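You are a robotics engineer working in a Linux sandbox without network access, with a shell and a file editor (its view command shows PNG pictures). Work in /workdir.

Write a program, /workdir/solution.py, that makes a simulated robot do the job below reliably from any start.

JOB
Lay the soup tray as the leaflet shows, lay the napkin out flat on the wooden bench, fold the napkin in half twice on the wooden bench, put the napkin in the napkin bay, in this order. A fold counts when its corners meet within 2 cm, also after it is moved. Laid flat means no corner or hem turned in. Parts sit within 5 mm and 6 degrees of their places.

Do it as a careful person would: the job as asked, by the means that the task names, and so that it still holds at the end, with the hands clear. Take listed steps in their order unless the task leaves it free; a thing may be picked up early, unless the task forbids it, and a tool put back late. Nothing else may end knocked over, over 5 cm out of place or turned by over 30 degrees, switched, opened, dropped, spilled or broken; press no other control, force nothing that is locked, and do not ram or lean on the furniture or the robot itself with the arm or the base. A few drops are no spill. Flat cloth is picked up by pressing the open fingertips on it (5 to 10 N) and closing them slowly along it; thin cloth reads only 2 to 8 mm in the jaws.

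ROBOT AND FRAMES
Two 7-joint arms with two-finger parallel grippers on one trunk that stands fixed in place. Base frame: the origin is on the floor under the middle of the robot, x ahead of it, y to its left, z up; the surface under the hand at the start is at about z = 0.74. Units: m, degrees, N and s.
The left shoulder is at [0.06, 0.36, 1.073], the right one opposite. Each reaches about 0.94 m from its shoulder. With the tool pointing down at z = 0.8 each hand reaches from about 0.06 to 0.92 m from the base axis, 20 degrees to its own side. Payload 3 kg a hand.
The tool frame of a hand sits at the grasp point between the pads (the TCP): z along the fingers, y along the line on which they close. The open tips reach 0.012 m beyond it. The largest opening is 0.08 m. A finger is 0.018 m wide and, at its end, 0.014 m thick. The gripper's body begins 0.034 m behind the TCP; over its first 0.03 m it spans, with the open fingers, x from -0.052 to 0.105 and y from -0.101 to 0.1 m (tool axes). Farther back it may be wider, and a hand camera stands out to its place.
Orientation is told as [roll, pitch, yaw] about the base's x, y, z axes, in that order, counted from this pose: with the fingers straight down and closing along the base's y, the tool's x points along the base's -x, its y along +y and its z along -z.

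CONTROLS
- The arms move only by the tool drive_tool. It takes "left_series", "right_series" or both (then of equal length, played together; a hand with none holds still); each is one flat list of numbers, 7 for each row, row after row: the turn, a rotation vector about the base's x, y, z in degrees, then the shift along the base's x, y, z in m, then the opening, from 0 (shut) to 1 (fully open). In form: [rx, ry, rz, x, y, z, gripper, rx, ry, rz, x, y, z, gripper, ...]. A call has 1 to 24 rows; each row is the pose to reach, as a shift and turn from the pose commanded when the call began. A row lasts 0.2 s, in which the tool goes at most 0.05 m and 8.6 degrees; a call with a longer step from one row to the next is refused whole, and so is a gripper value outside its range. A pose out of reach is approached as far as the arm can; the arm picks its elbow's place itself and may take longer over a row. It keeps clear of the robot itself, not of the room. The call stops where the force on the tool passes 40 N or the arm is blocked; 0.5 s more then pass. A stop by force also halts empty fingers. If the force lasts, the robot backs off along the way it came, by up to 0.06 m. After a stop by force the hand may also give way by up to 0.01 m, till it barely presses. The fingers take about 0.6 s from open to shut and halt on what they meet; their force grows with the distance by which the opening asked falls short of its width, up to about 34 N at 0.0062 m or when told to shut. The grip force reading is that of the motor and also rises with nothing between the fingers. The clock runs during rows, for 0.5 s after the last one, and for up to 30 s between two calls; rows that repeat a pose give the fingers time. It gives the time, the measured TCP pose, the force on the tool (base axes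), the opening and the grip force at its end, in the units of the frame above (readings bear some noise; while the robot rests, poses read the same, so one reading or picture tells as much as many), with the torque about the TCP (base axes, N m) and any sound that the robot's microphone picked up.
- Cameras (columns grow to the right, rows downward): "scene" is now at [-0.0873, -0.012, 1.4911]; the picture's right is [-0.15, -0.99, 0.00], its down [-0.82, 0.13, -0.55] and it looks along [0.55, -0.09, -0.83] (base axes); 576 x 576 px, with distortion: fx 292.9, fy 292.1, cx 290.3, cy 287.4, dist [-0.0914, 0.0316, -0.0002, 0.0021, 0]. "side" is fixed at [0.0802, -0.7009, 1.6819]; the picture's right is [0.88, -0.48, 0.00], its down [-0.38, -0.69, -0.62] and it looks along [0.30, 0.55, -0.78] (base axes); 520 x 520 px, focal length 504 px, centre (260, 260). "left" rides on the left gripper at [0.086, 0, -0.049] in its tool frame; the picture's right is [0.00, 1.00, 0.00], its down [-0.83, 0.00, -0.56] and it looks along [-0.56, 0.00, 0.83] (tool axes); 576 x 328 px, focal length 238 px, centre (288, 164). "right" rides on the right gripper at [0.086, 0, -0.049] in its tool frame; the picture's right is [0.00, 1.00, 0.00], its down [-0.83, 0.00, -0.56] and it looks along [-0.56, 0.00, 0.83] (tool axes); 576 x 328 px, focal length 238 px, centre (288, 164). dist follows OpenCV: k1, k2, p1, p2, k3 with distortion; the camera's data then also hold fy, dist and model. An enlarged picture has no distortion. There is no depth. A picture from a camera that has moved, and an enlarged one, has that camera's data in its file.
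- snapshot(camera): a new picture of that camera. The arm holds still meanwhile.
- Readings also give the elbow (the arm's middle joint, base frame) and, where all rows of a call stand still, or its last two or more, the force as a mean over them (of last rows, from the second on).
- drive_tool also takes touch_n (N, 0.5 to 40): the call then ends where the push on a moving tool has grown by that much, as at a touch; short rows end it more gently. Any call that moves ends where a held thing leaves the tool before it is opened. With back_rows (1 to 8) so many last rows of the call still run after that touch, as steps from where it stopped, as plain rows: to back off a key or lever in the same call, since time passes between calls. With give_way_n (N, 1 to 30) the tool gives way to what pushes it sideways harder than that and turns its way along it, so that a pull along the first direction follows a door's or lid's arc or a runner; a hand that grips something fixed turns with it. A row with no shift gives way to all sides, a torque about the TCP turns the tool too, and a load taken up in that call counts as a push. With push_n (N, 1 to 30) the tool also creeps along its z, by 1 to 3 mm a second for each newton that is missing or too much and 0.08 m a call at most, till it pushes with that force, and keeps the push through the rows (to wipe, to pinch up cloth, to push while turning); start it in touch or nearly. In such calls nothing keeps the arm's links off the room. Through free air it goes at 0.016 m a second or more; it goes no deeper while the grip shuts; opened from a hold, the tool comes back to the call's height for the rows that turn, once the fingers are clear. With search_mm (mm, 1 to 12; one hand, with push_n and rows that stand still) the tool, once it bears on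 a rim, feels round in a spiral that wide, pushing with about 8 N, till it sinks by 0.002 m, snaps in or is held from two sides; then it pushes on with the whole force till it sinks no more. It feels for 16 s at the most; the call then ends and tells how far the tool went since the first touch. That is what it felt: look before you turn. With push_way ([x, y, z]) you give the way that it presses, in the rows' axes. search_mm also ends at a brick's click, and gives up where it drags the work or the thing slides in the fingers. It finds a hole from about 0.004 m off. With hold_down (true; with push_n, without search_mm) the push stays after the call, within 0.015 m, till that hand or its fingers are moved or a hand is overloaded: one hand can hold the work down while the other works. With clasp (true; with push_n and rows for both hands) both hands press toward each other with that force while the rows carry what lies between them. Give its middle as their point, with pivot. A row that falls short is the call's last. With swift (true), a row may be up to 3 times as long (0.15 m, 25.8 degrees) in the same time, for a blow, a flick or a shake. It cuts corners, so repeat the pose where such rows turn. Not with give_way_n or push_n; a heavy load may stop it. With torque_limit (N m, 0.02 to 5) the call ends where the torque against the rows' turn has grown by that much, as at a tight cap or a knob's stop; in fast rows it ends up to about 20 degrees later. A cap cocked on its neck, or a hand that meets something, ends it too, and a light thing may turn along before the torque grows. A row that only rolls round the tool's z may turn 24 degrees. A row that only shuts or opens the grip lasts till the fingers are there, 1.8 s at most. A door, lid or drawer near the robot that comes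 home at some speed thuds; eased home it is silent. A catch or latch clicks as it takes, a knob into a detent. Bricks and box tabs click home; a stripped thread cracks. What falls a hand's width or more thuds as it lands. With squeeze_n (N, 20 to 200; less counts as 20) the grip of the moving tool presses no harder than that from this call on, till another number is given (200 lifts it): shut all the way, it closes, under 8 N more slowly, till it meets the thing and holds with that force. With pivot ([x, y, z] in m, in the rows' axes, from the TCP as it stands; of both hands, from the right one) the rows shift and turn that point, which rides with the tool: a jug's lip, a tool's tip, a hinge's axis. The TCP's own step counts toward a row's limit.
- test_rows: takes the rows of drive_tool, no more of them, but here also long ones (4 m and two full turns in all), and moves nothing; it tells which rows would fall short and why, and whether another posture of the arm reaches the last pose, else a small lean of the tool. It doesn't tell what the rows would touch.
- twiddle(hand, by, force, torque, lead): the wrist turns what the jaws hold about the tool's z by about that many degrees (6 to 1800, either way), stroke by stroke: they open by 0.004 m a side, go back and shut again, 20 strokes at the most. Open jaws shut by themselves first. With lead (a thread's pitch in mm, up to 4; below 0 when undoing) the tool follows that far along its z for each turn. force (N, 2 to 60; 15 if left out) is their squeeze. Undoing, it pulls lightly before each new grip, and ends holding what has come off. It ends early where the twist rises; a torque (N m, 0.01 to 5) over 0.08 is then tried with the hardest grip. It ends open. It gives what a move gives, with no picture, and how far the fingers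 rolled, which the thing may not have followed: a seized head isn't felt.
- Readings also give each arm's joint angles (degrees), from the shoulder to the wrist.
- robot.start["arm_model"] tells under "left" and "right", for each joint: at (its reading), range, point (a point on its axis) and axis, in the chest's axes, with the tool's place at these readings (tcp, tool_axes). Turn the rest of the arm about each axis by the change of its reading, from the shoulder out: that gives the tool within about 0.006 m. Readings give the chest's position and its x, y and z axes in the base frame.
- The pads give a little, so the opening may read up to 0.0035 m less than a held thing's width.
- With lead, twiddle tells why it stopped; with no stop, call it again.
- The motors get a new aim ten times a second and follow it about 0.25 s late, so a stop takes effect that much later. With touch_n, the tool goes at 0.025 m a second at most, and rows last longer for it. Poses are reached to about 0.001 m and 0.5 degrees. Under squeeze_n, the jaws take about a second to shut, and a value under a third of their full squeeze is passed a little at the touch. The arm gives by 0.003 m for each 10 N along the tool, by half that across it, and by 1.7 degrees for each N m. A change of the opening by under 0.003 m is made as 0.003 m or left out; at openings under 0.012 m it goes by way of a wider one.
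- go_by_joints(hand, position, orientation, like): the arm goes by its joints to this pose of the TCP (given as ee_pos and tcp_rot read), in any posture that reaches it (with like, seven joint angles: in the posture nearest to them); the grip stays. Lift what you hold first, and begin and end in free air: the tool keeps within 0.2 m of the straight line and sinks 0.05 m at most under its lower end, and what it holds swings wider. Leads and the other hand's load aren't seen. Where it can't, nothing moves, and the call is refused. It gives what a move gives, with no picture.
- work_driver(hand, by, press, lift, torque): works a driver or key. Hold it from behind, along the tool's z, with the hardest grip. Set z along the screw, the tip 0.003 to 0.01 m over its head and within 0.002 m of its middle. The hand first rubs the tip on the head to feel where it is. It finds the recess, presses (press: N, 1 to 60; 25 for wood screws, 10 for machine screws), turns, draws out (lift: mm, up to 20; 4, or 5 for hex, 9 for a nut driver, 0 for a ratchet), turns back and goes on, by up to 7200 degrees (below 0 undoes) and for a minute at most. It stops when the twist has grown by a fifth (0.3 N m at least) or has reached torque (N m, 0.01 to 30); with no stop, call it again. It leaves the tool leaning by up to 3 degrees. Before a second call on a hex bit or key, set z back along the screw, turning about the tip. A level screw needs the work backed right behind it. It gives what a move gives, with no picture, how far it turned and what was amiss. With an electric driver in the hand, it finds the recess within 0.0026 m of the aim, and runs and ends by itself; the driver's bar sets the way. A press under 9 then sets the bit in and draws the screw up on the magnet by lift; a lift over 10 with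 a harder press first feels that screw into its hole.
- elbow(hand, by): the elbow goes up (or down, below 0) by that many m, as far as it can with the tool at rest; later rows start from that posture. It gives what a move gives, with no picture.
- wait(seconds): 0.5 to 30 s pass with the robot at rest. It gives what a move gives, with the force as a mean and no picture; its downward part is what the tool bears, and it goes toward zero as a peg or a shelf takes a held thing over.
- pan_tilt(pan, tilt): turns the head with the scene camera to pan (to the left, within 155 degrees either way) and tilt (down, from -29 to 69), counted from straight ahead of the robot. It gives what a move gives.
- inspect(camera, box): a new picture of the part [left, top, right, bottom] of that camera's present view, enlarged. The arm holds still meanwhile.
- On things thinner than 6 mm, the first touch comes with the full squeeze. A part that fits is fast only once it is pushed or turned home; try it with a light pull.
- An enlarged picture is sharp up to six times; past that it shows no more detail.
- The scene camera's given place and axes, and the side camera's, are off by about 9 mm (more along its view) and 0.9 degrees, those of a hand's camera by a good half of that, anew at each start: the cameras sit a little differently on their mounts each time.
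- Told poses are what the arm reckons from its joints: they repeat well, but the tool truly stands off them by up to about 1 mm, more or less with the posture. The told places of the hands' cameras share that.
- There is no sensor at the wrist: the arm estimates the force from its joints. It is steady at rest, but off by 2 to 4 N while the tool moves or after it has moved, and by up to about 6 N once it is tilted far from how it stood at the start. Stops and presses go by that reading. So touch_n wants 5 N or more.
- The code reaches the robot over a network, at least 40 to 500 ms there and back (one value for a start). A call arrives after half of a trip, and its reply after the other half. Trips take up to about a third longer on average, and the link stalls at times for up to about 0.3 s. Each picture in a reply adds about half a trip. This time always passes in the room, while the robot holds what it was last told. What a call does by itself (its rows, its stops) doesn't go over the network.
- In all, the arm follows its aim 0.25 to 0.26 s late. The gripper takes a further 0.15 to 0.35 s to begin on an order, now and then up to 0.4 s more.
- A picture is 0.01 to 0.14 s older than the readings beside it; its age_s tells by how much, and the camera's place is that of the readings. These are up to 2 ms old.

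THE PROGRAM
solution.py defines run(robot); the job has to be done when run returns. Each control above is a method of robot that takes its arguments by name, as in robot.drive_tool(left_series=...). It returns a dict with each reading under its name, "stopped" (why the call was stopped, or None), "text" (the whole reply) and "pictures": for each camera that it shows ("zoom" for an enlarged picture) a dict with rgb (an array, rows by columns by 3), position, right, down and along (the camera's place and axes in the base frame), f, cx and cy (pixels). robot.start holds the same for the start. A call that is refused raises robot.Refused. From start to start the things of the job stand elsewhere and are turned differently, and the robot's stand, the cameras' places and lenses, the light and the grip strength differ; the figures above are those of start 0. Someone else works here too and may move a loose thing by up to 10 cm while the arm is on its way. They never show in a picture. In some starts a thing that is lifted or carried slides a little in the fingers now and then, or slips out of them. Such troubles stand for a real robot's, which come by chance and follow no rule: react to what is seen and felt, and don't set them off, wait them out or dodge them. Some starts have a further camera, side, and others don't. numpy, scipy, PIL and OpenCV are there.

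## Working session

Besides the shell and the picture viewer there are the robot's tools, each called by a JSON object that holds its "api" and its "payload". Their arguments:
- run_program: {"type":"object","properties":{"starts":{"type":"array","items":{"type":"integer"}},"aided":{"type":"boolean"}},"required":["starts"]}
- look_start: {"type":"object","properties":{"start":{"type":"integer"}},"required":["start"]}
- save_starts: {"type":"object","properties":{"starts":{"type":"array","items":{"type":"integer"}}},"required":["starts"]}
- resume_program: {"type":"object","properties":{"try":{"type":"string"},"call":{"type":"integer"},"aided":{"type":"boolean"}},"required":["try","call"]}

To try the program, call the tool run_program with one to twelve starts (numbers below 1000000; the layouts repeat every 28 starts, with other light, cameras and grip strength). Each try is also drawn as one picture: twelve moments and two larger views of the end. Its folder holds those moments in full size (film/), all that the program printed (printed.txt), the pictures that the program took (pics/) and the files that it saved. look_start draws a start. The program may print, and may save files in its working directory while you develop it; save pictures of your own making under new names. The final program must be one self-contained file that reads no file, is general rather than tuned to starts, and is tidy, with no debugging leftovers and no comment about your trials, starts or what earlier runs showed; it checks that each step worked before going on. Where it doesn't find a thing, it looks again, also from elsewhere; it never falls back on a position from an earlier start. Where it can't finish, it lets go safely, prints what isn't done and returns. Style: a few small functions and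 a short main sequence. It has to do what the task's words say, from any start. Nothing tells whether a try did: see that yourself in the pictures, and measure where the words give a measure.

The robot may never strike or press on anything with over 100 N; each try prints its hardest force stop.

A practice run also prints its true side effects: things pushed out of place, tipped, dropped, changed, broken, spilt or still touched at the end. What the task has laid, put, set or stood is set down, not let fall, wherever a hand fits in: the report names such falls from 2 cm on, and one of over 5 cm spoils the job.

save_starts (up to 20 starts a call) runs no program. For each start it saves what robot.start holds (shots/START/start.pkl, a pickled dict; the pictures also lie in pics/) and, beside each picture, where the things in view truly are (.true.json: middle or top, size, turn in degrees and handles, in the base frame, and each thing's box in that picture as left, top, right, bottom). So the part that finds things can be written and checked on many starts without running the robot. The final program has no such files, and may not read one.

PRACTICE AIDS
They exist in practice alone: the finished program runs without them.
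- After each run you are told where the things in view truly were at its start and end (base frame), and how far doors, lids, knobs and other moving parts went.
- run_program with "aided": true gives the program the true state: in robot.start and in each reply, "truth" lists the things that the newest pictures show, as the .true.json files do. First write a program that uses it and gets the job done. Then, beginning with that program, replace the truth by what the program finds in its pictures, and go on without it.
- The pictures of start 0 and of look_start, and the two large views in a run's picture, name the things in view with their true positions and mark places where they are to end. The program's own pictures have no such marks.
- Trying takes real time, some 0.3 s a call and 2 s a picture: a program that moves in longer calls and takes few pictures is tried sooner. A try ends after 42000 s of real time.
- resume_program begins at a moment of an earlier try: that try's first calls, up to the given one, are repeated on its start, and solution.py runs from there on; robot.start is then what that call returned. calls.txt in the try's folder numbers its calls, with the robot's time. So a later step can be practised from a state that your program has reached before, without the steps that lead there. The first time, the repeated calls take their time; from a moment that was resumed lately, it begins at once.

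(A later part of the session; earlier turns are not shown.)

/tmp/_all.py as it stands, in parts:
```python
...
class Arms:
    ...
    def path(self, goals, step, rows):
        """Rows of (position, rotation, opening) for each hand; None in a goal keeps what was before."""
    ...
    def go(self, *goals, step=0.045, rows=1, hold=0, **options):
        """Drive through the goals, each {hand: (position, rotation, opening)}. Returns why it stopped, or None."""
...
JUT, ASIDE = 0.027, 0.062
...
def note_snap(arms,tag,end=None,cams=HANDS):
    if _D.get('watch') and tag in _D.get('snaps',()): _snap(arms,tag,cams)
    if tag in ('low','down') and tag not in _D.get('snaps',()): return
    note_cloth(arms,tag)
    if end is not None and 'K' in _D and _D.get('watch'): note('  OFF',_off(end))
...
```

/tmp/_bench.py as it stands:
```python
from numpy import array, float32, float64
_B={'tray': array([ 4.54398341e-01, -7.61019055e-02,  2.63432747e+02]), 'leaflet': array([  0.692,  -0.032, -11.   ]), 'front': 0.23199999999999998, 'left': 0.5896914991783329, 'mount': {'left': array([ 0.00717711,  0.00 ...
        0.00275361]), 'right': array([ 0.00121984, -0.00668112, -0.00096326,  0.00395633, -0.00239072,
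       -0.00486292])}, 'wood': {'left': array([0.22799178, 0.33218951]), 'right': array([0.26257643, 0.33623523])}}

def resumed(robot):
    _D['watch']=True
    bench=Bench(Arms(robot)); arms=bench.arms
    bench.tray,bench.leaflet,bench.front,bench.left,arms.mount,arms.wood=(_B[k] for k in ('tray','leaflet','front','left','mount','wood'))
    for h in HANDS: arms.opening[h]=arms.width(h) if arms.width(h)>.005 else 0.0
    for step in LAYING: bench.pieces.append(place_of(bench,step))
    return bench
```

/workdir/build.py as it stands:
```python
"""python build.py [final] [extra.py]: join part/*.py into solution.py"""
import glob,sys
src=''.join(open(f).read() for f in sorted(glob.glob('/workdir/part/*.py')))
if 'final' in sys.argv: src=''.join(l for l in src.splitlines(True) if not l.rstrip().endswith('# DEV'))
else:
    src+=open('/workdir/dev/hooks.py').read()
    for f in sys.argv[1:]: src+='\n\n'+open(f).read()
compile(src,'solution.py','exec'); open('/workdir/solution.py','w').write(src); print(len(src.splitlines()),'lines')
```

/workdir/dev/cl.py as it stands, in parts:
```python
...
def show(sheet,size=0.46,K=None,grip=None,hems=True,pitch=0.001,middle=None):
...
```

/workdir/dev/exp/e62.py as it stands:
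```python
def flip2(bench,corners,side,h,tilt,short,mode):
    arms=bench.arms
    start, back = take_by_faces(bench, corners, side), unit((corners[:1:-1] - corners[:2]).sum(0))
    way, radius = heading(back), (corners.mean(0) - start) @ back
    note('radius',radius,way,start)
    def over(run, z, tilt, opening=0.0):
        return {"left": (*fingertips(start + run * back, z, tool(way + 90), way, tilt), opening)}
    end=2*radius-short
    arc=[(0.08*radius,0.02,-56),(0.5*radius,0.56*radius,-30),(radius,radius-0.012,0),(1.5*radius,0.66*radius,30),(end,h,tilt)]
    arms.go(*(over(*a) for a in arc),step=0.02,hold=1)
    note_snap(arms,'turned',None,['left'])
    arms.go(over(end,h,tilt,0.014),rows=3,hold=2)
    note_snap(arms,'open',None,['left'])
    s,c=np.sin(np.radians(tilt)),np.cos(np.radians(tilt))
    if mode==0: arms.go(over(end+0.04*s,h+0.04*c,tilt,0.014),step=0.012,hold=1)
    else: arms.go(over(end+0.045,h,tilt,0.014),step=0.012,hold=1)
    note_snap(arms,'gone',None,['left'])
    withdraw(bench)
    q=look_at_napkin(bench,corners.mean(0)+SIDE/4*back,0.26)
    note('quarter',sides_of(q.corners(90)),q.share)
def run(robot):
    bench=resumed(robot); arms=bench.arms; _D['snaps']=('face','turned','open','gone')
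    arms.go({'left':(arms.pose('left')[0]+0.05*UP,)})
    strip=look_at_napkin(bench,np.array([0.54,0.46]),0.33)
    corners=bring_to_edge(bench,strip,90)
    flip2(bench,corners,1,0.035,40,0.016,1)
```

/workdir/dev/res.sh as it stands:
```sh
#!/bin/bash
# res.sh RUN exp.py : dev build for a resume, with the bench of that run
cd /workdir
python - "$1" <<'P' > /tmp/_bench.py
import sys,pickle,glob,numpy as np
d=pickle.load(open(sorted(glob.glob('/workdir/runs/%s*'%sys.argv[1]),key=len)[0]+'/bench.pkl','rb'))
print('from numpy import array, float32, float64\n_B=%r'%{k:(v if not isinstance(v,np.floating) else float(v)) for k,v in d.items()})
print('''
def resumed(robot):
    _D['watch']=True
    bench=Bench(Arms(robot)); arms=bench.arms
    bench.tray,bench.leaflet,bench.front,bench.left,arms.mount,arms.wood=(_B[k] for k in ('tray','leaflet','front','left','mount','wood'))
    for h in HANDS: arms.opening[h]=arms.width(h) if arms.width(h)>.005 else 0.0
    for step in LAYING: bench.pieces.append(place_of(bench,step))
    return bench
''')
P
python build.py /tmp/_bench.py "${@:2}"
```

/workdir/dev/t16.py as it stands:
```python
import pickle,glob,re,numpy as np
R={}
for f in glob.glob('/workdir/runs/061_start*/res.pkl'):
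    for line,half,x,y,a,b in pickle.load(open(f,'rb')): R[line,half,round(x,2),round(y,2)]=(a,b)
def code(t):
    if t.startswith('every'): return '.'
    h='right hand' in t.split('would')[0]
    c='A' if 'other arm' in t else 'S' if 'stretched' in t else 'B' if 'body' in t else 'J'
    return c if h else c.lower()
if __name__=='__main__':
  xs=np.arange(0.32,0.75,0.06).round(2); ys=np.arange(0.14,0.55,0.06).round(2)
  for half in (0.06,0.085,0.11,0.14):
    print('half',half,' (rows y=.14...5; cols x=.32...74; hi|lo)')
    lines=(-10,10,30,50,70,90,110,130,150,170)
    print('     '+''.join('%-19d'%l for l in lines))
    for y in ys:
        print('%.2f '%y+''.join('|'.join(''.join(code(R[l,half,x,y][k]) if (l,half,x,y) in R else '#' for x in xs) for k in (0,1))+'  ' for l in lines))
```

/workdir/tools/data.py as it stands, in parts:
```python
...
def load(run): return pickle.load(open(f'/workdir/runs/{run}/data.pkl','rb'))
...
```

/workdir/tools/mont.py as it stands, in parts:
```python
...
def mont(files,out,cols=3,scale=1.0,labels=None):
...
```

```bash
cd /workdir; cat > tools/show.sh <<'EOF'
#!/bin/bash
# show.sh RUN : notes + montage of snaps and views
cd /workdir; d=$(ls -d runs/$1* | head -1)
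grep -v "^  go\|^repose\|  view" $d/log.txt | cut -c1-${2:-200}
python - $d <<'P'
import pickle,cv2,glob,sys,os
sys.path.insert(0,'/workdir/tools'); from mont import mont
fs=sorted(glob.glob(sys.argv[1]+'/view*.pkl')+glob.glob(sys.argv[1]+'/s0*.jpg'),key=os.path.getmtime)
ims=[cv2.imdecode(pickle.load(open(f,'rb'))['rgb'],1)[...,::-1].copy() if f.endswith('pkl') else cv2.imread(f) for f in fs]
mont(ims[-12:],'/workdir/view/a.png',3,0.8,[os.path.basename(f) for f in fs[-12:]])
P
EOF
chmod +x tools/show.sh; tools/show.sh 063
```

```text
 sheet v1 share 0.463 whole 1 [0.5421 0.4601] NAP open 0.47 top 0.761 d [24, 293, 9, 299, 300, 292] K [[594, 312, 743], [617, 318, 747], [618, 610, 725], [618, 610, 734]]
edge 0.01698 -1.895 [0.6025 0.6112 0.4731 0.6021 0.4827 0.3129 0.6122 0.3184]
 sheet v2 share 0.432 whole 1 [0.5416 0.4571] NAP open 0.44 top 0.761 d [24, 279, 14, 294, 286, 287] K [[593, 319, 743], [616, 325, 747], [619, 602, 711], [619, 611, 722]]
edge 0.02442 -1.633 [0.6023 0.6171 0.4731 0.6111 0.4814 0.3218 0.6107 0.3242]
  face (0.0022 0.0403) NAP open 0.44 top 0.762 d [23, 279, 19, 291, 284, 287] K [[593, 321, 743], [615, 325, 746], [620, 602, 712], [607, 611, 722]]
radius 0.1261 -88.37 [0.5409 0.5947]
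  turned (0.0022 0.0403) NAP open 0.31 top 0.793 d [25, 156, 118, 81, 172, 71] K [[591, 319, 744], [615, 325, 746], [671, 471, 741], [615, 380, 791]]
  open (0.0141 0.0403) NAP open 0.31 top 0.796 d [26, 155, 156, 32, 171, 25] K [[591, 319, 742], [616, 325, 741], [672, 470, 741], [611, 328, 765]]
 sheet v3 share 0.327 whole 1 [0.5749 0.4011] NAP open 0.31 top 0.778 d [27, 126, 154, 34, 148, 35] K [[591, 316, 741], [616, 325, 741], [684, 431, 741], [610, 298, 763]]
quarter [0.2401 0.2481 0.1555 0.1186] 0.3273
```

View /workdir/view/a.png

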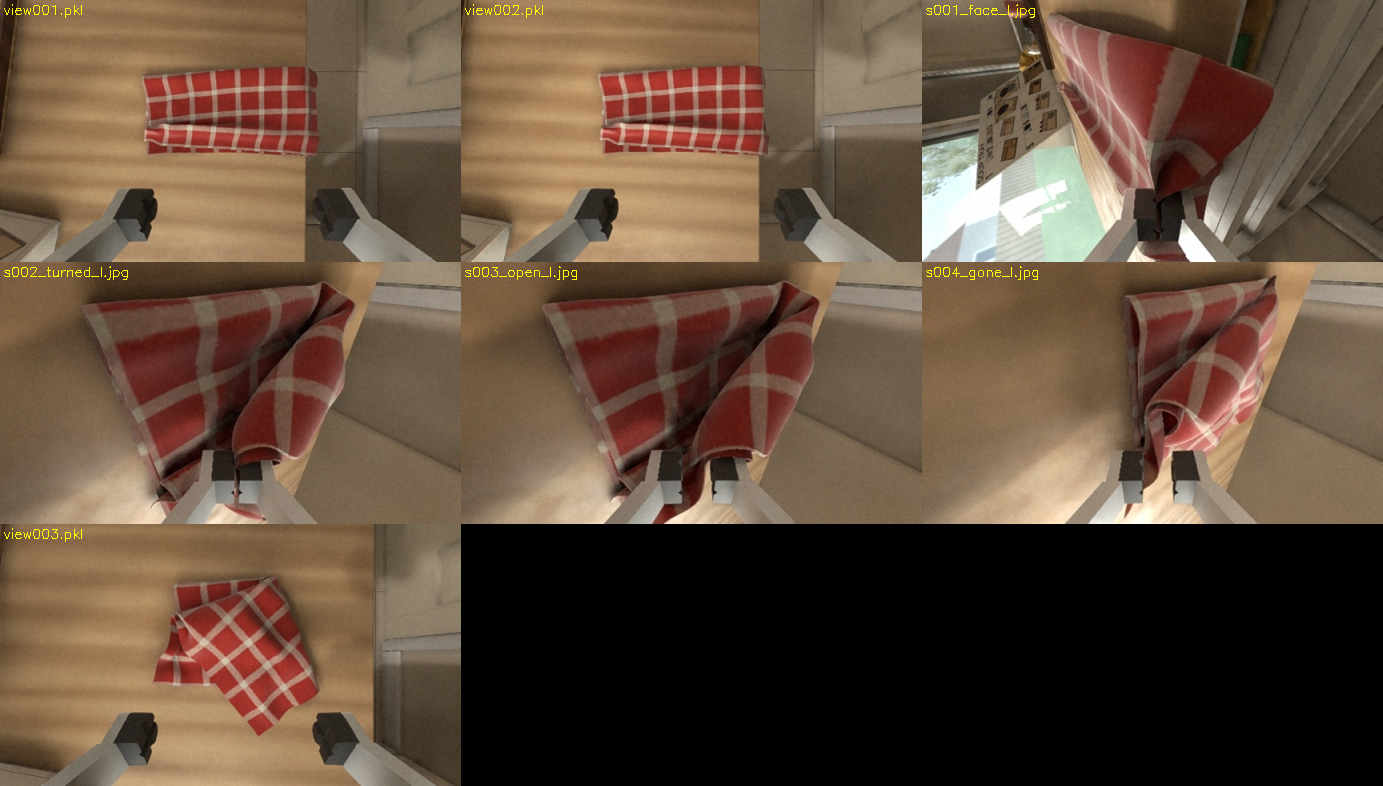

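```bash
cd /workdir; python - <<'EOF'
s=open('dev/exp/e62.py').read()
s=s[:s.index("    strip=look_at_napkin")]+"""    corners=np.array([[0.6125,0.6205],[0.4731,0.6125],[0.4827,0.3129],[0.6152,0.3184]])
    flip2(bench,corners,1,0.035,40,0.016,1)
"""
open('dev/exp/e62.py','w').write(s)
EOF
dev/res.sh 060_start6 dev/exp/e62.py
```

```text
1863 lines
```

{"api": "resume_program", "payload": {"try": "057_start6", "call": 108, "aided": true}}

```text
start 6: the program ran to its end; ended at 210 s after 19 calls; force stops 0; side effects: none; picture: runs/064_start6/film.png
truly, at the start (base frame, m): soup tray middle [0.454, -0.077, 0.751], turned -97.0 degrees; straw bowl stand middle [0.269, -0.413, 0.762], turned -96.0 degrees; clay soup bowl middle [0.304, -0.546, 0.781], turned -171.0 degrees; soup bowl lid middle [0.432, -0.456, 0.771], turned -88.0 degrees; sauce dish middle [0.563, -0.413, 0.767], turned -88.0 degrees; sauce dish middle [0.541, -0.547, 0.767], turned -50.0 degrees; sauce dish middle [0.429, -0.552, 0.767], turned -81.0 degrees; cork coaster middle [0.42, -0.352, 0.757], turned -88.0 degrees; red clay tumbler middle [0.504, -0.349, 0.786], turned -88.0 degrees; salt shaker middle [0.664, -0.412, 0.769], turned 148.0 degrees; napkin middle [0.834, 0.411, 0.758], its own corners [[0.805, 0.379, 0.741], [0.777, 0.456, 0.78], [0.783, 0.482, 0.741], [0.909, 0.354, 0.741]], 26% lying open; wooden bench top [0.63, -0.1, 0.74], turned -90.0 degrees; napkin bay top [0.414, -0.01, 0.746], turned -97.0 degrees; tray leaflet middle [0.785, -0.052, 0.873], turned -101.0 degrees; table ware board middle [0.429, -0.438, 0.745], turned -88.0 degrees
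truly, at the end (base frame, m): soup tray middle [0.454, -0.077, 0.751], turned -97.0 degrees; straw bowl stand middle [0.269, -0.413, 0.762], turned -96.0 degrees; clay soup bowl middle [0.304, -0.546, 0.781], turned -171.0 degrees; soup bowl lid middle [0.432, -0.456, 0.771], turned -88.0 degrees; sauce dish middle [0.563, -0.413, 0.767], turned -88.0 degrees; sauce dish middle [0.541, -0.547, 0.767], turned -50.0 degrees; sauce dish middle [0.429, -0.552, 0.767], turned -81.0 degrees; cork coaster middle [0.42, -0.352, 0.757], turned -88.0 degrees; red clay tumbler middle [0.504, -0.349, 0.786], turned -88.0 degrees; salt shaker middle [0.664, -0.412, 0.769], turned 148.0 degrees; napkin middle [0.554, 0.353, 0.749], its own corners [[0.587, 0.305, 0.742], [0.618, 0.318, 0.741], [0.629, 0.291, 0.744], [0.614, 0.282, 0.741]], 27% lying open; wooden bench top [0.63, -0.1, 0.74], turned -90.0 degrees; napkin bay top [0.414, -0.01, 0.746], turned -97.0 degrees; table ware board middle [0.429, -0.438, 0.745], turned -88.0 degrees
```

```bash
cd /workdir; tools/show.sh 064
```

```text
  face (0.0024 0.0403) NAP open 0.48 top 0.761 d [24, 297, 7, 300, 304, 293] K [[594, 312, 743], [617, 318, 747], [614, 615, 737], [616, 611, 742]]
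radius 0.1285 -88.83 [0.5511 0.5947]
  turned (0.0022 0.0403) NAP open 0.25 top 0.791 d [25, 48, 50, 20, 62, 21] K [[594, 310, 743], [618, 318, 746], [622, 348, 783], [600, 329, 742]]
  open (0.0136 0.0403) NAP open 0.25 top 0.787 d [26, 20, 19, 19, 35, 16] K [[593, 310, 742], [618, 318, 741], [617, 333, 754], [604, 326, 742]]
 sheet v1 share 0.272 whole 1 [0.5473 0.3387] NAP open 0.27 top 0.782 d [34, 29, 18, 35, 44, 36] K [[587, 305, 742], [618, 318, 741], [629, 291, 744], [614, 282, 741]]
quarter [0.1932 0.1475 0.1734 0.1194] 0.2724
```

View /workdir/view/a.png

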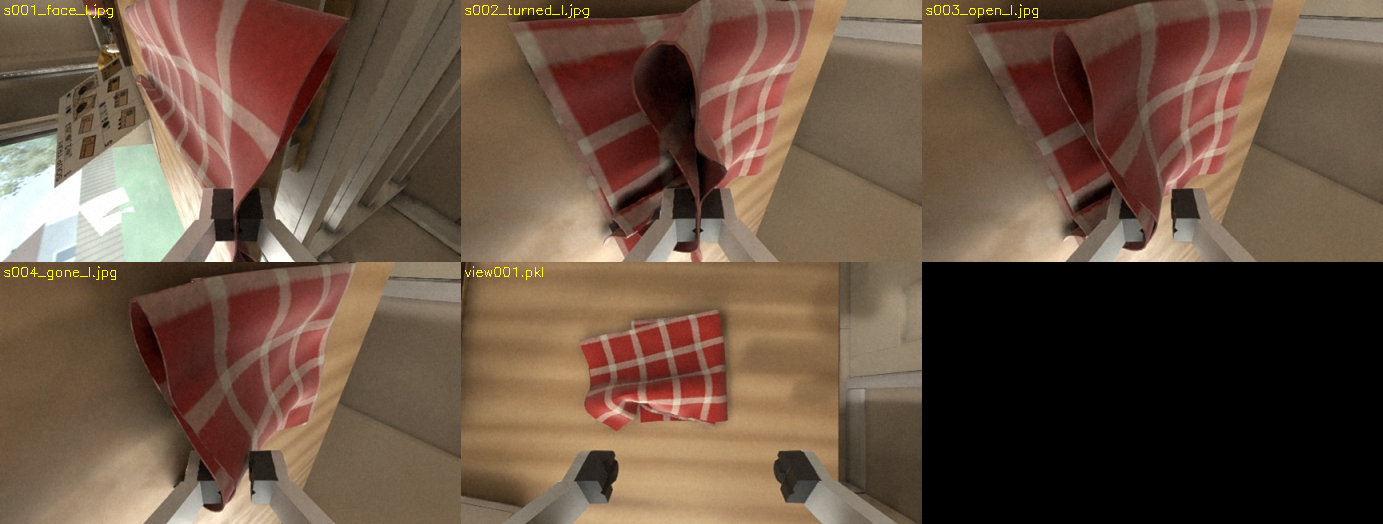

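```bash
cd /workdir; python - <<'EOF'
s=open('dev/exp/e62.py').read()
a=s.index("    arms.go(over(end,h,tilt,0.014),rows=3"); b=s.index("    note_snap(arms,'gone'")
s=s[:a]+"""    arms.go(over(end,h,tilt,0.046),rows=4,hold=2)
    note_snap(arms,'open',None,['left'])
    s,c=np.sin(np.radians(tilt)),np.cos(np.radians(tilt))
    arms.go(over(end+0.03*s,h+0.03*c,tilt,0.046),step=0.012,hold=1)
"""+s[b:]
open('dev/exp/e62.py','w').write(s)
EOF
dev/res.sh 060_start6 dev/exp/e62.py
```

```text
1862 lines
```

{"api": "resume_program", "payload": {"try": "057_start6", "call": 108, "aided": true}}

```text
start 6: the program ran to its end; ended at 211 s after 19 calls; force stops 0; side effects: none; picture: runs/065_start6/film.png
truly, at the start (base frame, m): soup tray middle [0.454, -0.077, 0.751], turned -97.0 degrees; straw bowl stand middle [0.269, -0.413, 0.762], turned -96.0 degrees; clay soup bowl middle [0.304, -0.546, 0.781], turned -171.0 degrees; soup bowl lid middle [0.432, -0.456, 0.771], turned -88.0 degrees; sauce dish middle [0.563, -0.413, 0.767], turned -88.0 degrees; sauce dish middle [0.541, -0.547, 0.767], turned -50.0 degrees; sauce dish middle [0.429, -0.552, 0.767], turned -81.0 degrees; cork coaster middle [0.42, -0.352, 0.757], turned -88.0 degrees; red clay tumbler middle [0.504, -0.349, 0.786], turned -88.0 degrees; salt shaker middle [0.664, -0.412, 0.769], turned 148.0 degrees; napkin middle [0.834, 0.411, 0.758], its own corners [[0.805, 0.379, 0.741], [0.777, 0.456, 0.78], [0.783, 0.482, 0.741], [0.909, 0.354, 0.741]], 26% lying open; wooden bench top [0.63, -0.1, 0.74], turned -90.0 degrees; napkin bay top [0.414, -0.01, 0.746], turned -97.0 degrees; tray leaflet middle [0.785, -0.052, 0.873], turned -101.0 degrees; table ware board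 middle [0.429, -0.438, 0.745], turned -88.0 degrees
truly, at the end (base frame, m): soup tray middle [0.454, -0.077, 0.751], turned -97.0 degrees; straw bowl stand middle [0.269, -0.413, 0.762], turned -96.0 degrees; clay soup bowl middle [0.304, -0.546, 0.781], turned -171.0 degrees; soup bowl lid middle [0.432, -0.456, 0.771], turned -88.0 degrees; sauce dish middle [0.563, -0.413, 0.767], turned -88.0 degrees; sauce dish middle [0.541, -0.547, 0.767], turned -50.0 degrees; sauce dish middle [0.429, -0.552, 0.767], turned -81.0 degrees; cork coaster middle [0.42, -0.352, 0.757], turned -88.0 degrees; red clay tumbler middle [0.504, -0.349, 0.786], turned -88.0 degrees; salt shaker middle [0.664, -0.412, 0.769], turned 148.0 degrees; napkin middle [0.549, 0.392, 0.747], its own corners [[0.594, 0.31, 0.741], [0.618, 0.318, 0.741], [0.623, 0.335, 0.752], [0.597, 0.333, 0.742]], 24% lying open; wooden bench top [0.63, -0.1, 0.74], turned -90.0 degrees; napkin bay top [0.414, -0.01, 0.746], turned -97.0 degrees; table ware board middle [0.429, -0.438, 0.745], turned -88.0 degrees
```

```bash
cd /workdir; tools/show.sh 065
```

```text
  face (0.0024 0.0403) NAP open 0.48 top 0.761 d [24, 296, 7, 299, 303, 292] K [[594, 312, 743], [617, 318, 747], [615, 614, 738], [617, 610, 743]]
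radius 0.1285 -88.83 [0.5511 0.5947]
  turned (0.0022 0.0403) NAP open 0.25 top 0.790 d [26, 54, 54, 24, 66, 29] K [[593, 310, 741], [618, 318, 741], [622, 348, 786], [594, 334, 742]]
  open (0.0458 0.0403) NAP open 0.24 top 0.772 d [26, 20, 26, 22, 38, 25] K [[593, 310, 741], [618, 318, 741], [621, 334, 752], [597, 332, 743]]
 sheet v1 share 0.260 whole 1 [0.5439 0.3906] NAP open 0.24 top 0.767 d [25, 21, 28, 23, 40, 26] K [[594, 310, 741], [618, 318, 741], [623, 335, 752], [597, 333, 742]]
quarter [0.1534 0.1518 0.1565 0.1472] 0.2603
```

View /workdir/view/a.png

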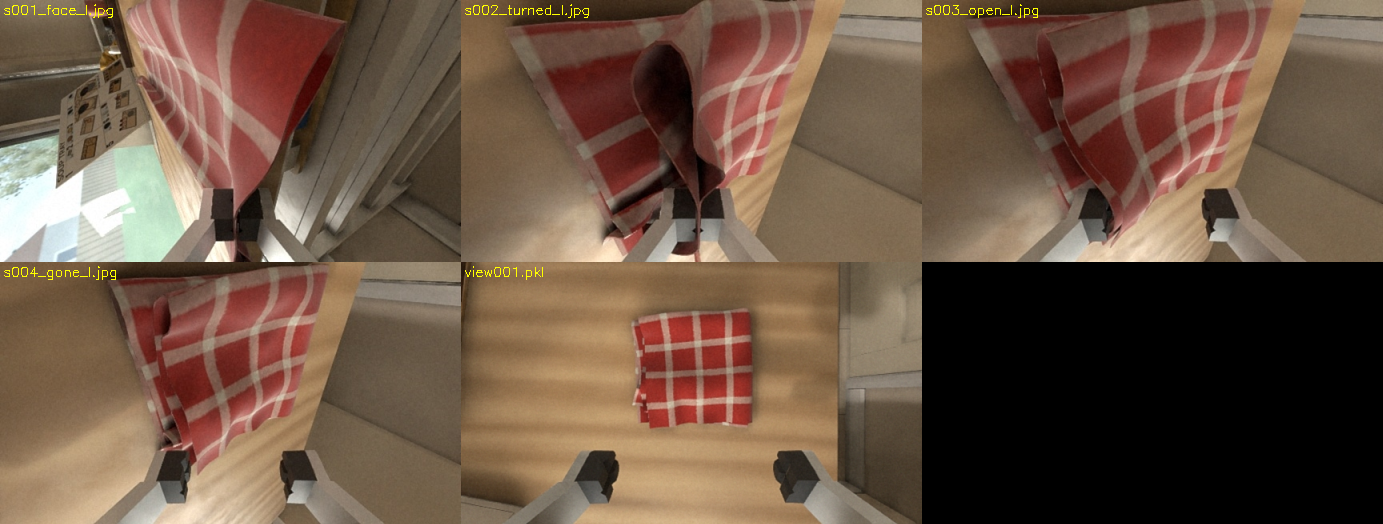

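```bash
cd /workdir
sed -i 's/    flip2(bench,corners,1,0.035,40,0.016,1)/    global ASIDE; ASIDE=0.038\n    flip2(bench,corners,1,0.035,40,0.002,1)/' dev/exp/e62.py; dev/res.sh 060_start6 dev/exp/e62.py
```

```text
1863 lines
```

{"api": "resume_program", "payload": {"try": "057_start6", "call": 108, "aided": true}}

```text
start 6: the program ran to its end; ended at 210 s after 19 calls; force stops 0; side effects: none; picture: runs/066_start6/film.png
truly, at the start (base frame, m): soup tray middle [0.454, -0.077, 0.751], turned -97.0 degrees; straw bowl stand middle [0.269, -0.413, 0.762], turned -96.0 degrees; clay soup bowl middle [0.304, -0.546, 0.781], turned -171.0 degrees; soup bowl lid middle [0.432, -0.456, 0.771], turned -88.0 degrees; sauce dish middle [0.563, -0.413, 0.767], turned -88.0 degrees; sauce dish middle [0.541, -0.547, 0.767], turned -50.0 degrees; sauce dish middle [0.429, -0.552, 0.767], turned -81.0 degrees; cork coaster middle [0.42, -0.352, 0.757], turned -88.0 degrees; red clay tumbler middle [0.504, -0.349, 0.786], turned -88.0 degrees; salt shaker middle [0.664, -0.412, 0.769], turned 148.0 degrees; napkin middle [0.834, 0.411, 0.758], its own corners [[0.805, 0.379, 0.741], [0.777, 0.456, 0.78], [0.783, 0.482, 0.741], [0.909, 0.354, 0.741]], 26% lying open; wooden bench top [0.63, -0.1, 0.74], turned -90.0 degrees; napkin bay top [0.414, -0.01, 0.746], turned -97.0 degrees; tray leaflet middle [0.785, -0.052, 0.873], turned -101.0 degrees; table ware board middle [0.429, -0.438, 0.745], turned -88.0 degrees
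truly, at the end (base frame, m): soup tray middle [0.454, -0.077, 0.751], turned -97.0 degrees; straw bowl stand middle [0.269, -0.413, 0.762], turned -96.0 degrees; clay soup bowl middle [0.304, -0.546, 0.781], turned -171.0 degrees; soup bowl lid middle [0.432, -0.456, 0.771], turned -88.0 degrees; sauce dish middle [0.563, -0.413, 0.767], turned -88.0 degrees; sauce dish middle [0.541, -0.547, 0.767], turned -50.0 degrees; sauce dish middle [0.429, -0.552, 0.767], turned -81.0 degrees; cork coaster middle [0.42, -0.352, 0.757], turned -88.0 degrees; red clay tumbler middle [0.504, -0.349, 0.786], turned -88.0 degrees; salt shaker middle [0.664, -0.412, 0.769], turned 148.0 degrees; napkin middle [0.553, 0.386, 0.748], its own corners [[0.592, 0.309, 0.741], [0.618, 0.317, 0.741], [0.617, 0.314, 0.743], [0.616, 0.313, 0.741]], 23% lying open; wooden bench top [0.63, -0.1, 0.74], turned -90.0 degrees; napkin bay top [0.414, -0.01, 0.746], turned -97.0 degrees; table ware board middle [0.429, -0.438, 0.745], turned -88.0 degrees
```

```bash
cd /workdir; tools/show.sh 066
```

```text
  face (0.0022 0.0403) NAP open 0.47 top 0.761 d [24, 298, 12, 300, 305, 293] K [[594, 312, 743], [617, 318, 747], [614, 616, 745], [617, 611, 755]]
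radius 0.128 -88.83 [0.575 0.5947]
  turned (0.0022 0.0403) NAP open 0.23 top 0.798 d [28, 60, 23, 50, 69, 39] K [[592, 308, 741], [618, 317, 741], [620, 336, 798], [621, 321, 780]]
  open (0.0462 0.0403) NAP open 0.23 top 0.784 d [28, 23, 6, 32, 37, 17] K [[592, 308, 743], [618, 317, 741], [620, 319, 764], [619, 317, 758]]
 sheet v1 share 0.238 whole 1 [0.5439 0.3856] NAP open 0.23 top 0.782 d [27, 4, 2, 24, 26, 4] K [[592, 309, 741], [618, 317, 741], [617, 314, 743], [616, 313, 741]]
quarter [0.1551 0.1468 0.1467 0.1357] 0.2383
```

View /workdir/view/a.png

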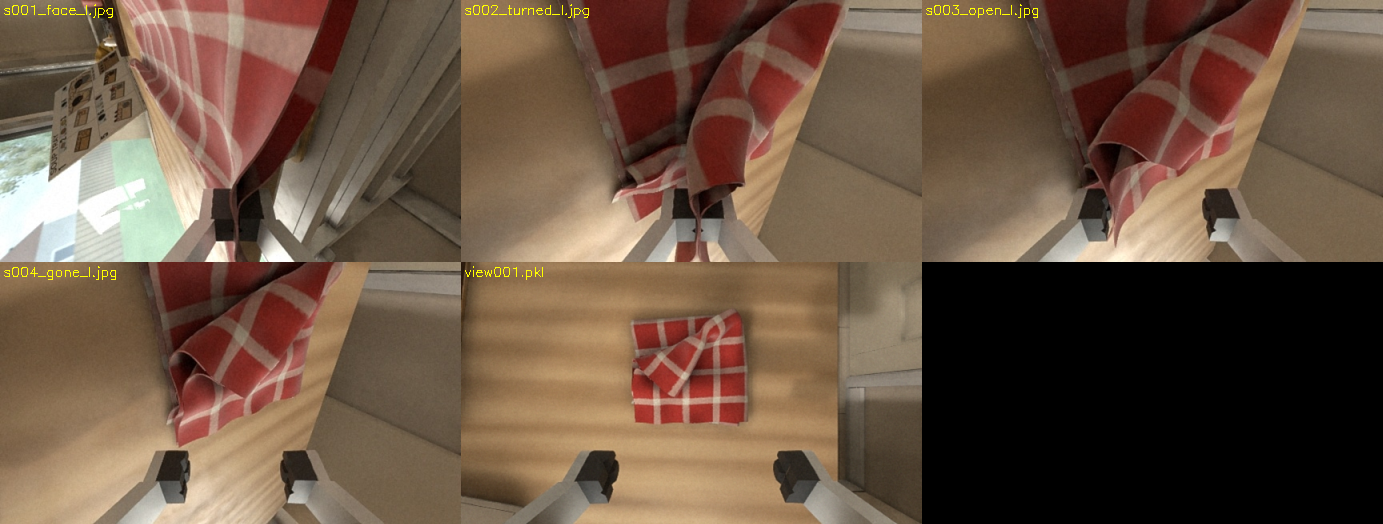

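```bash
cd /workdir; python - <<'EOF'
s=open('dev/exp/e62.py').read()
s=s.replace("ASIDE=0.038","ASIDE=0.054")
a=s.index("    arc=["); b=s.index("    arms.go(*(over(*a)")
s=s[:a]+"""    arc=[(0.01,0.02,-56),(0.04,0.05,-25),(0.09,0.07,10)]
    arms.go(*(over(*a) for a in arc),step=0.02)
    note_snap(arms,'face',None,['left'])
    arc=[(0.14,0.07,35),(0.2,0.055,40),(end,h,tilt)]
"""+s[b:]
open('dev/exp/e62.py','w').write(s)
EOF
dev/res.sh 060_start6 dev/exp/e62.py
```

```text
1866 lines
```

{"api": "resume_program", "payload": {"try": "057_start6", "call": 108, "aided": true}}

```text
start 6: the program ran to its end; ended at 210 s after 22 calls; force stops 0; side effects: none; picture: runs/067_start6/film.png
truly, at the start (base frame, m): soup tray middle [0.454, -0.077, 0.751], turned -97.0 degrees; straw bowl stand middle [0.269, -0.413, 0.762], turned -96.0 degrees; clay soup bowl middle [0.304, -0.546, 0.781], turned -171.0 degrees; soup bowl lid middle [0.432, -0.456, 0.771], turned -88.0 degrees; sauce dish middle [0.563, -0.413, 0.767], turned -88.0 degrees; sauce dish middle [0.541, -0.547, 0.767], turned -50.0 degrees; sauce dish middle [0.429, -0.552, 0.767], turned -81.0 degrees; cork coaster middle [0.42, -0.352, 0.757], turned -88.0 degrees; red clay tumbler middle [0.504, -0.349, 0.786], turned -88.0 degrees; salt shaker middle [0.664, -0.412, 0.769], turned 148.0 degrees; napkin middle [0.834, 0.411, 0.758], its own corners [[0.805, 0.379, 0.741], [0.777, 0.456, 0.78], [0.783, 0.482, 0.741], [0.909, 0.354, 0.741]], 26% lying open; wooden bench top [0.63, -0.1, 0.74], turned -90.0 degrees; napkin bay top [0.414, -0.01, 0.746], turned -97.0 degrees; tray leaflet middle [0.785, -0.052, 0.873], turned -101.0 degrees; table ware board middle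 [0.429, -0.438, 0.745], turned -88.0 degrees
truly, at the end (base frame, m): soup tray middle [0.454, -0.077, 0.751], turned -97.0 degrees; straw bowl stand middle [0.269, -0.413, 0.762], turned -96.0 degrees; clay soup bowl middle [0.304, -0.546, 0.781], turned -171.0 degrees; soup bowl lid middle [0.432, -0.456, 0.771], turned -88.0 degrees; sauce dish middle [0.563, -0.413, 0.767], turned -88.0 degrees; sauce dish middle [0.541, -0.547, 0.767], turned -50.0 degrees; sauce dish middle [0.429, -0.552, 0.767], turned -81.0 degrees; cork coaster middle [0.42, -0.352, 0.757], turned -88.0 degrees; red clay tumbler middle [0.504, -0.349, 0.786], turned -88.0 degrees; salt shaker middle [0.664, -0.412, 0.769], turned 148.0 degrees; napkin middle [0.549, 0.383, 0.746], its own corners [[0.596, 0.307, 0.741], [0.618, 0.317, 0.741], [0.62, 0.316, 0.742], [0.615, 0.309, 0.741]], 25% lying open; wooden bench top [0.63, -0.1, 0.74], turned -90.0 degrees; napkin bay top [0.414, -0.01, 0.746], turned -97.0 degrees; table ware board middle [0.429, -0.438, 0.745], turned -88.0 degrees
```

```bash
cd /workdir; tools/show.sh 067
```

```text
  face (0.0022 0.0403) NAP open 0.48 top 0.761 d [24, 299, 6, 302, 306, 295] K [[594, 312, 743], [617, 318, 747], [614, 617, 739], [615, 613, 743]]
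radius 0.1283 -88.83 [0.5591 0.5947]
  face (0.0022 0.0403) NAP open 0.34 top 0.833 d [23, 216, 17, 209, 224, 201] K [[595, 312, 743], [617, 318, 747], [615, 518, 829], [619, 501, 829]]
  turned (0.0022 0.0403) NAP open 0.24 top 0.794 d [28, 52, 26, 45, 65, 32] K [[592, 308, 742], [618, 317, 745], [620, 334, 794], [619, 315, 777]]
  open (0.0458 0.0403) NAP open 0.25 top 0.773 d [24, 8, 8, 19, 26, 10] K [[595, 307, 741], [617, 317, 741], [618, 315, 749], [613, 309, 746]]
 sheet v1 share 0.261 whole 1 [0.5447 0.3821] NAP open 0.25 top 0.765 d [24, 2, 9, 19, 26, 9] K [[596, 307, 741], [618, 317, 741], [620, 316, 742], [615, 309, 741]]
quarter [0.1549 0.1513 0.154 0.1488] 0.2605
```

View /workdir/view/a.png

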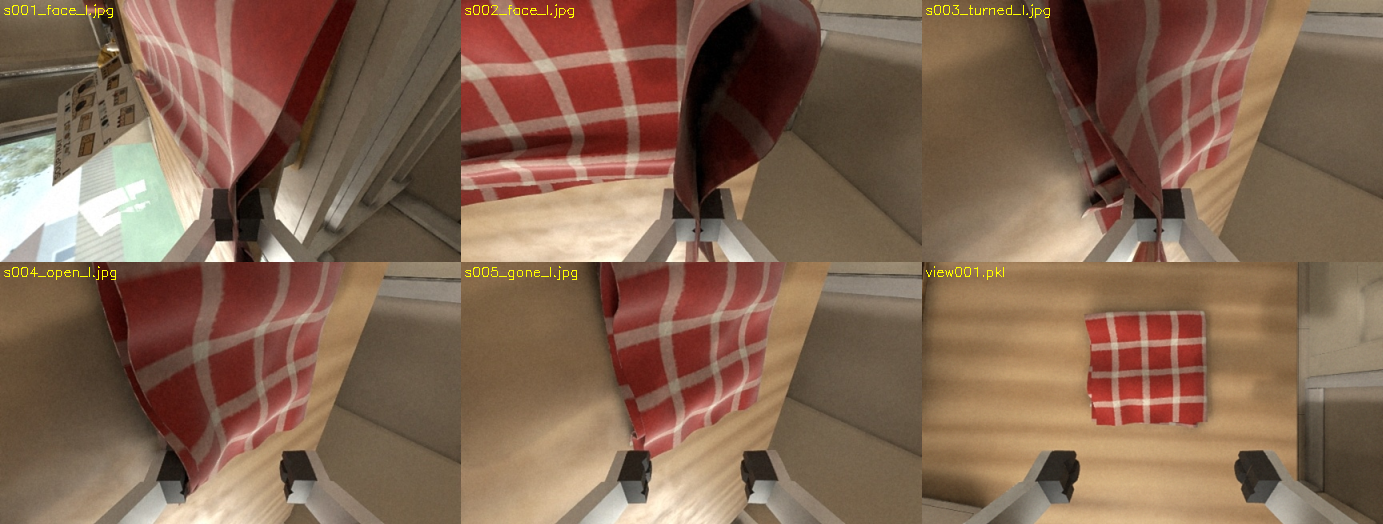

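```bash
cd /workdir; grep -h -B1 "flat?" runs/060_start21/log.txt runs/060_start3/log.txt | cut -c1-220; cat part/70_napkin.py; sed -n 1,110p part/50_bench.py
```

```text
 sheet v14 share 0.981 whole 1 [0.4407 0.3054] NAP open 0.96 top 0.750 d [284, 301, 296, 302, 419, 417] K [[617, 195, 741], [565, 474, 749], [268, 427, 741], [321, 136, 746]]
flat? 0.9806 [0.2868 0.2976 0.3081 0.2916] [0.0046 0.0014 0.0063 0.0073] 1
--
 sheet v15 share 0.968 whole 1 [0.4355 0.307] NAP open 0.94 top 0.751 d [293, 299, 298, 285, 417, 414] K [[604, 183, 741], [566, 473, 746], [270, 432, 741], [322, 139, 746]]
flat? 0.9683 [0.2916 0.2988 0.3055 0.2822] [0.0021 0.0022 0.0071 0.0053] 1
--
 sheet v14 share 0.967 whole 1 [0.5612 0.3466] NAP open 0.96 top 0.754 d [302, 285, 293, 296, 415, 416] K [[713, 493, 741], [696, 192, 751], [412, 207, 741], [417, 500, 741]]
flat? 0.9669 [0.305 0.2933 0.2901 0.2926] [0.0049 0.0069 0.008 0.0068] 0.8758


# ---------------------------------------------------------------- seeing the napkin

SIDE, PIXEL = 0.30, 0.001


class Sheet:
    """The napkin as seen from straight above. Its outline runs anticlockwise, in steps of 4 mm."""

    def __init__(self, view, middle, z):
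        self.view, self.corner = view, np.asarray(middle[:2]) - 0.4
        tint, free = (ground(view, image, z, self.corner, (800, 800), PIXEL) for image in (view.tint, view.free))
        self.white = ramp(tint[..., 0], 0.8, 0.2).astype(np.float32)
        red = cv2.morphologyEx(np.uint8((tint[..., 0] > 0.4) & (tint[..., 1] < 0.05)) & free, cv2.MORPH_OPEN, np.ones((3, 3)))
        cloth = (tint[..., 0] - 2 * tint[..., 1] > 0.36) & cv2.dilate(red, disc(0.014)) & free
        cloth = cv2.morphologyEx(cloth, cv2.MORPH_CLOSE, disc(0.014))
        rim = max(cv2.findContours(cloth, cv2.RETR_EXTERNAL, cv2.CHAIN_APPROX_NONE)[0], key=cv2.contourArea, default=np.zeros((1, 1, 2), int))
        self.mask = cv2.fillPoly(np.zeros_like(cloth), [rim], 1)
        self.share = self.mask.sum() * (PIXEL / SIDE) ** 2
        self.whole = not (cv2.dilate(self.mask, disc(0.008)) > free).any()
        rim = gaussian_filter1d(self.corner + PIXEL * rim[:, 0, ::-1], 2.5, axis=0, mode="wrap")
        run = np.r_[0, np.cumsum(np.linalg.norm(np.diff(rim, axis=0), axis=1))]
        self.outline = np.array([np.interp(np.arange(0, run[-1] + 1e-6, 0.004), run, rim[:, k]) for k in (0, 1)]).T
        self.inward = unit(np.roll(self.outline, -2, 0) - np.roll(self.outline, 2, 0))[:, ::-1] * [-1, 1]
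        self.middle = (self.outline.min(0) + self.outline.max(0)) / 2

    def sample(self, image, xy):
        return map_coordinates(image, np.moveaxis((xy - self.corner) / PIXEL, -1, 0), order=1)

    def hems(self):
        """How much each place of the outline is a hem: red at first, with a white line running along behind."""
        depths = np.arange(0.008, 0.043, 0.002)
        inward = unit(gaussian_filter1d(self.inward, 2, axis=0, mode="wrap"))
        across = self.sample(self.white * self.mask, self.outline[:, None] + depths[:, None] * inward[:, None])
        across = uniform_filter1d(across, 10, axis=0, mode="wrap")
        return ramp(across[:, depths > 0.024].max(1) - across[:, depths < 0.021].max(1), 0.2, 0.5)

    def grain(self):
        """How much each place of the outline runs along the lines of the pattern."""
        dx, dy = np.gradient(cv2.GaussianBlur(self.white, (0, 0), 2)) * cv2.erode(self.mask, disc(0.012))
        size, bearing = np.hypot(dx, dy), 4 * np.arctan2(dy, dx)
        total, cos, sin = (self.sample(cv2.GaussianBlur(size * part, (0, 0), 12), self.outline + 0.02 * self.inward)
                           for part in (1, np.cos(bearing), np.sin(bearing)))
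        bearing = 4 * np.arctan2(*gaussian_filter1d(self.inward, 3, axis=0, mode="wrap").T[::-1])
        return ramp((cos * np.cos(bearing) + sin * np.sin(bearing)) / (total + 1e-6), 0.1, 0.5)

    def tips(self):
        """The square corners of the outline that look like the napkin's own: {place in the outline: point}."""
        outline, depths, tips = self.outline, np.arange(0.006, 0.058, 0.002), {}
        lines = [np.exp(-((depths - margin) / 0.005) ** 2) for margin in np.arange(0.024, 0.043, 0.003)]
        jut = ((np.roll(outline, 8, 0) / 2 + np.roll(outline, -8, 0) / 2 - outline) * self.inward).sum(1)
        for k in np.flatnonzero((jut > 0.012) & (jut == maximum_filter1d(jut, 11, mode="wrap"))):
            ahead, behind = (outline[(k + way * np.array([3, 7, 12])) % len(outline)] for way in (1, -1))
            a, b = unit(ahead[2] - ahead[0]), unit(behind[2] - behind[0])
            if 55 < angle(a, b) < 125:
                point = ahead[1] + a * np.linalg.solve(np.c_[a, -b], behind[1] - ahead[1])[0]
                white = self.sample(self.white * self.mask, point + depths[:, None, None] * a + depths[:, None] * b)
                if max(np.corrcoef(white.ravel(), np.maximum.outer(p, q).ravel())[0, 1] for p in lines for q in lines) > 0.62:
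                    tips[k] = point
        return tips

    def corner_near(self, xy, ways):
        """The corner about here between the edges that face these two ways, or None."""
        axes = towards(np.array(ways)).T
        near = (self.outline - xy) @ axes.T
        near = near[abs(near).max(1) < 0.08]
        tip = near[near.sum(1).argmax()] if len(near) else np.zeros(2)
        edges = [near[(abs(near[:, 1 - k] - tip[1 - k] + 0.024) < 0.016) & (near[:, k] > tip[k] - 0.018), k] for k in (0, 1)]
        return xy + [np.median(edge) for edge in edges] @ axes if min(map(len, edges)) > 3 and abs(tip).max() < 0.05 else None

    def corners(self, line):
        """The corners of the quadrangle that fits the outline, anticlockwise; the first side runs about along line."""
        slope = -cv2.minAreaRect(np.float32(self.outline * [1000, -1000]))[2]
        slope += 90 * round((line - slope) / 90)
        lines = []
        for a in slope + np.arange(0, 360, 90):
            along, depth = (self.outline @ np.array([towards(a), towards(a + 90)]).T).T
            along, depth = ramp(along, along.min(), along.max()), ramp(depth, depth.min(), depth.max())
            side = self.outline[(abs(along - 0.5) < 0.36) & (depth < 0.4)]
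            dx, dy, x, y = cv2.fitLine(np.float32(side * 1000), cv2.DIST_HUBER, 2, 0.01, 0.01)[:, 0]
            lines.append(np.cross([x / 1000, y / 1000, 1], [dx, dy, 0]))
        crossings = np.cross(np.roll(lines, 1, axis=0), lines)
        return crossings[:, :2] / crossings[:, 2:]


def look_at_napkin(bench, xy, span=0.42):
    """The napkin as the left camera shows it from above, sought from this place on."""
    for place in (xy, (0.75, bench.left - 0.2), (0.45, bench.left - 0.22), bench.tray, (0.8, bench.left - 0.25)):
        for _ in range(3):
            slant = np.clip((place[0] - 0.55) * 120, 0, 30)
            view = bench.view("left", np.add(place[:2], (0.1 * span, 0)), span, 0, slant)
            sheet = Sheet(view.without(bench.pieces), place, FLOOR if bench.is_on_tray(place) else BENCH + 0.001)
            note_sheet(sheet)  # DEV
            if sheet.share < 0.06:
                break
            if sheet.whole and distance(sheet.middle, place) < 0.12:
                return sheet
            place, span = sheet.middle, span + 0.03
        else:
            return sheet
    raise Unfinished("the napkin was not found")


# ---------------------------------------------------------------- the bench and what stands on it

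CELL, CORNER, CELLS = 0.002, np.array([-0.1, -1.0]), (650, 950)
MARGINS = (0.004, 0.007, 0.011, 0.018)
COUNTS = {"lid": 1, "bowl": 1, "tumbler": 1, "stand": 1, "coaster": 1, "shaker": 1, "dish": 3}
WARE, REST = (0.48, -0.47), {"left": np.array([0.42, 0.56, 1.02]), "right": np.array([0.42, -0.56, 1.02])}


def cells(points):
    index = np.clip(np.rint((np.asarray(points)[..., :2] - CORNER) / CELL).astype(int), 0, np.subtract(CELLS, 1))
    return index[..., 0], index[..., 1]


def disc(radius):
    reach = int(radius / CELL + 0.5)
    return np.uint8(np.hypot(*np.mgrid[-reach:reach + 1, -reach:reach + 1]) <= radius / CELL + 0.3)


def tray_points(tray):
    tops = [box((x0, y0, height), (x1, y1, height), 0.003) for x0, y0, x1, y1, height in WALLS]
    points = np.vstack([*tops, box((-0.16, -0.145, 0), (0.16, 0.145, 0), 0.005), TRAY_EDGES[:, [0, 1, 4]]])
    return np.c_[on_tray(tray, points), FLOOR + points[:, 2]]


def leaflet_body(leaflet):
    """The leaflet's sloping face and the prop behind it."""
    across, up, _ = box((-0.21, 0, 0), (0.21, 0.4, 0), 0.005).T
    points = leaflet_points(leaflet[None], across, up)[0]
    return np.c_[points[:, :2], np.minimum(points[:, 2], BENCH + 0.267)]


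def moved_with(piece, before, after):
    """The piece after the tray under it has gone from one pose to the other."""
    return piece.within(at(before, 0), turn(UP, before[2])).moved(at(after, 0), turn(UP, after[2]))


class Relief:
    """The height of what stands on the bench, cell by cell, grown sideways by each of the margins."""

    def __init__(self, ground_heights, points):
        heights = ground_heights.copy()
        np.maximum.at(heights, cells(points), points[:, 2])
        self.grown = np.array([cv2.dilate(heights, disc(margin)) for margin in MARGINS])

    def rise(self, points):
        """For each margin, how far the points would have to rise to be clear."""
        return (self.grown[(slice(None), *cells(points))] - points[:, 2]).max(1)

    def crowding(self, points):
        return np.dot(self.rise(points) > -0.001, (20, 3, 1, 0.3))


class Bench:
    """Where everything was last seen, and the moves that keep clear of it. held is the piece in the right tool's frame."""

    def __init__(self, arms):
        self.arms, self.tray, self.leaflet, self.held, self.front, self.left = arms, None, None, None, None, None
        self.pieces, self.vacated = [], []
        self.heights = np.full(CELLS, BENCH, np.float32)
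        for shoulder in SHOULDER.values():
            cv2.circle(self.heights, tuple(int(k) for k in cells(shoulder)[::-1]), int(0.11 / CELL), 1.15, -1)

    def relief(self, without=None):
        points = [np.zeros((0, 3))] + [piece.skin() for piece in self.pieces if piece is not without]
        points += [] if self.tray is None else [tray_points(self.tray)]
        points += [] if self.leaflet is None else [leaflet_body(self.leaflet)]
        return Relief(self.heights, np.vstack(points))

    def room(self, xy):
        """Whether a piece can stand here, as far as the leaflet and the clutter go."""
        ahead, across = in_tray(self.leaflet, xy)
        return self.heights[cells(xy)] < BENCH + 0.02 and not (-0.005 < ahead < 0.25 and abs(across) < 0.21)

    def is_on_tray(self, xy):
        return np.all(abs(in_tray(self.tray, xy)) < [0.16, 0.145])

    def levels(self, xy):
        """The heights of what a piece may stand on here."""
        return (FLOOR,) if self.is_on_tray(xy) else (BENCH, BENCH + 0.01)

    def route(self, hand, position, rotation):
        """Poses that lead up, across at the lowest safe height, and down to this pose."""
        relief, start = self.relief(), self.arms.pose(hand)
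        solid = np.vstack([hand_points(self.arms.width(hand))] + ([self.held.skin()] if self.held and hand == "right" else []))
        yaws = [yaw_and_lean(hand, *pose)[0] for pose in (start, (position, rotation))]
        count = int(max(np.linalg.norm(position - start[0]) / 0.04, abs(yaws[1] - yaws[0]) / 6.5)) + 2
        straight = between(hand, start, (position, rotation), np.linspace(0, 1, count))
        level, way = BENCH, straight
        for _ in range(2):
            rises = [(p[2], relief.rise(solid @ r.T + p)[-1] + 0.015) for p, r in way]
            level = max([level] + [z + rise for z, rise in rises if rise > 0])
            way = [eased(hand, at(p, max(p[2], level)), r) for p, r in straight]
        return way[int(start[0][2] > level):] + [(position, rotation)] * int(position[2] < level)

    def travel(self, hand, position, rotation, opening=None):
        """Move over everything on the bench to this pose, or as near to it as the arm comes with ease."""
        for _ in range(2):
            way = self.route(hand, position, rotation)
            stopped = self.arms.go(*({hand: (*pose, opening if k else None)} for k, pose in enumerate(way, len(way) == 1)))
            if not stopped or "left the tool" in stopped:
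                return
            here, turned = self.arms.pose(hand)
            self.arms.go({hand: eased(hand, at(here, max(here[2], BENCH + 0.22)), turned)})
            self.arms.repose(hand, *eased(hand, at(position, max(position[2], BENCH + 0.24)), rotation))
        raise Unfinished(f"the {hand} arm cannot get to {np.round(position, 2)}")

    def rest(self, hand):
        self.travel(hand, REST[hand], tool(0), FULLY_OPEN)
```

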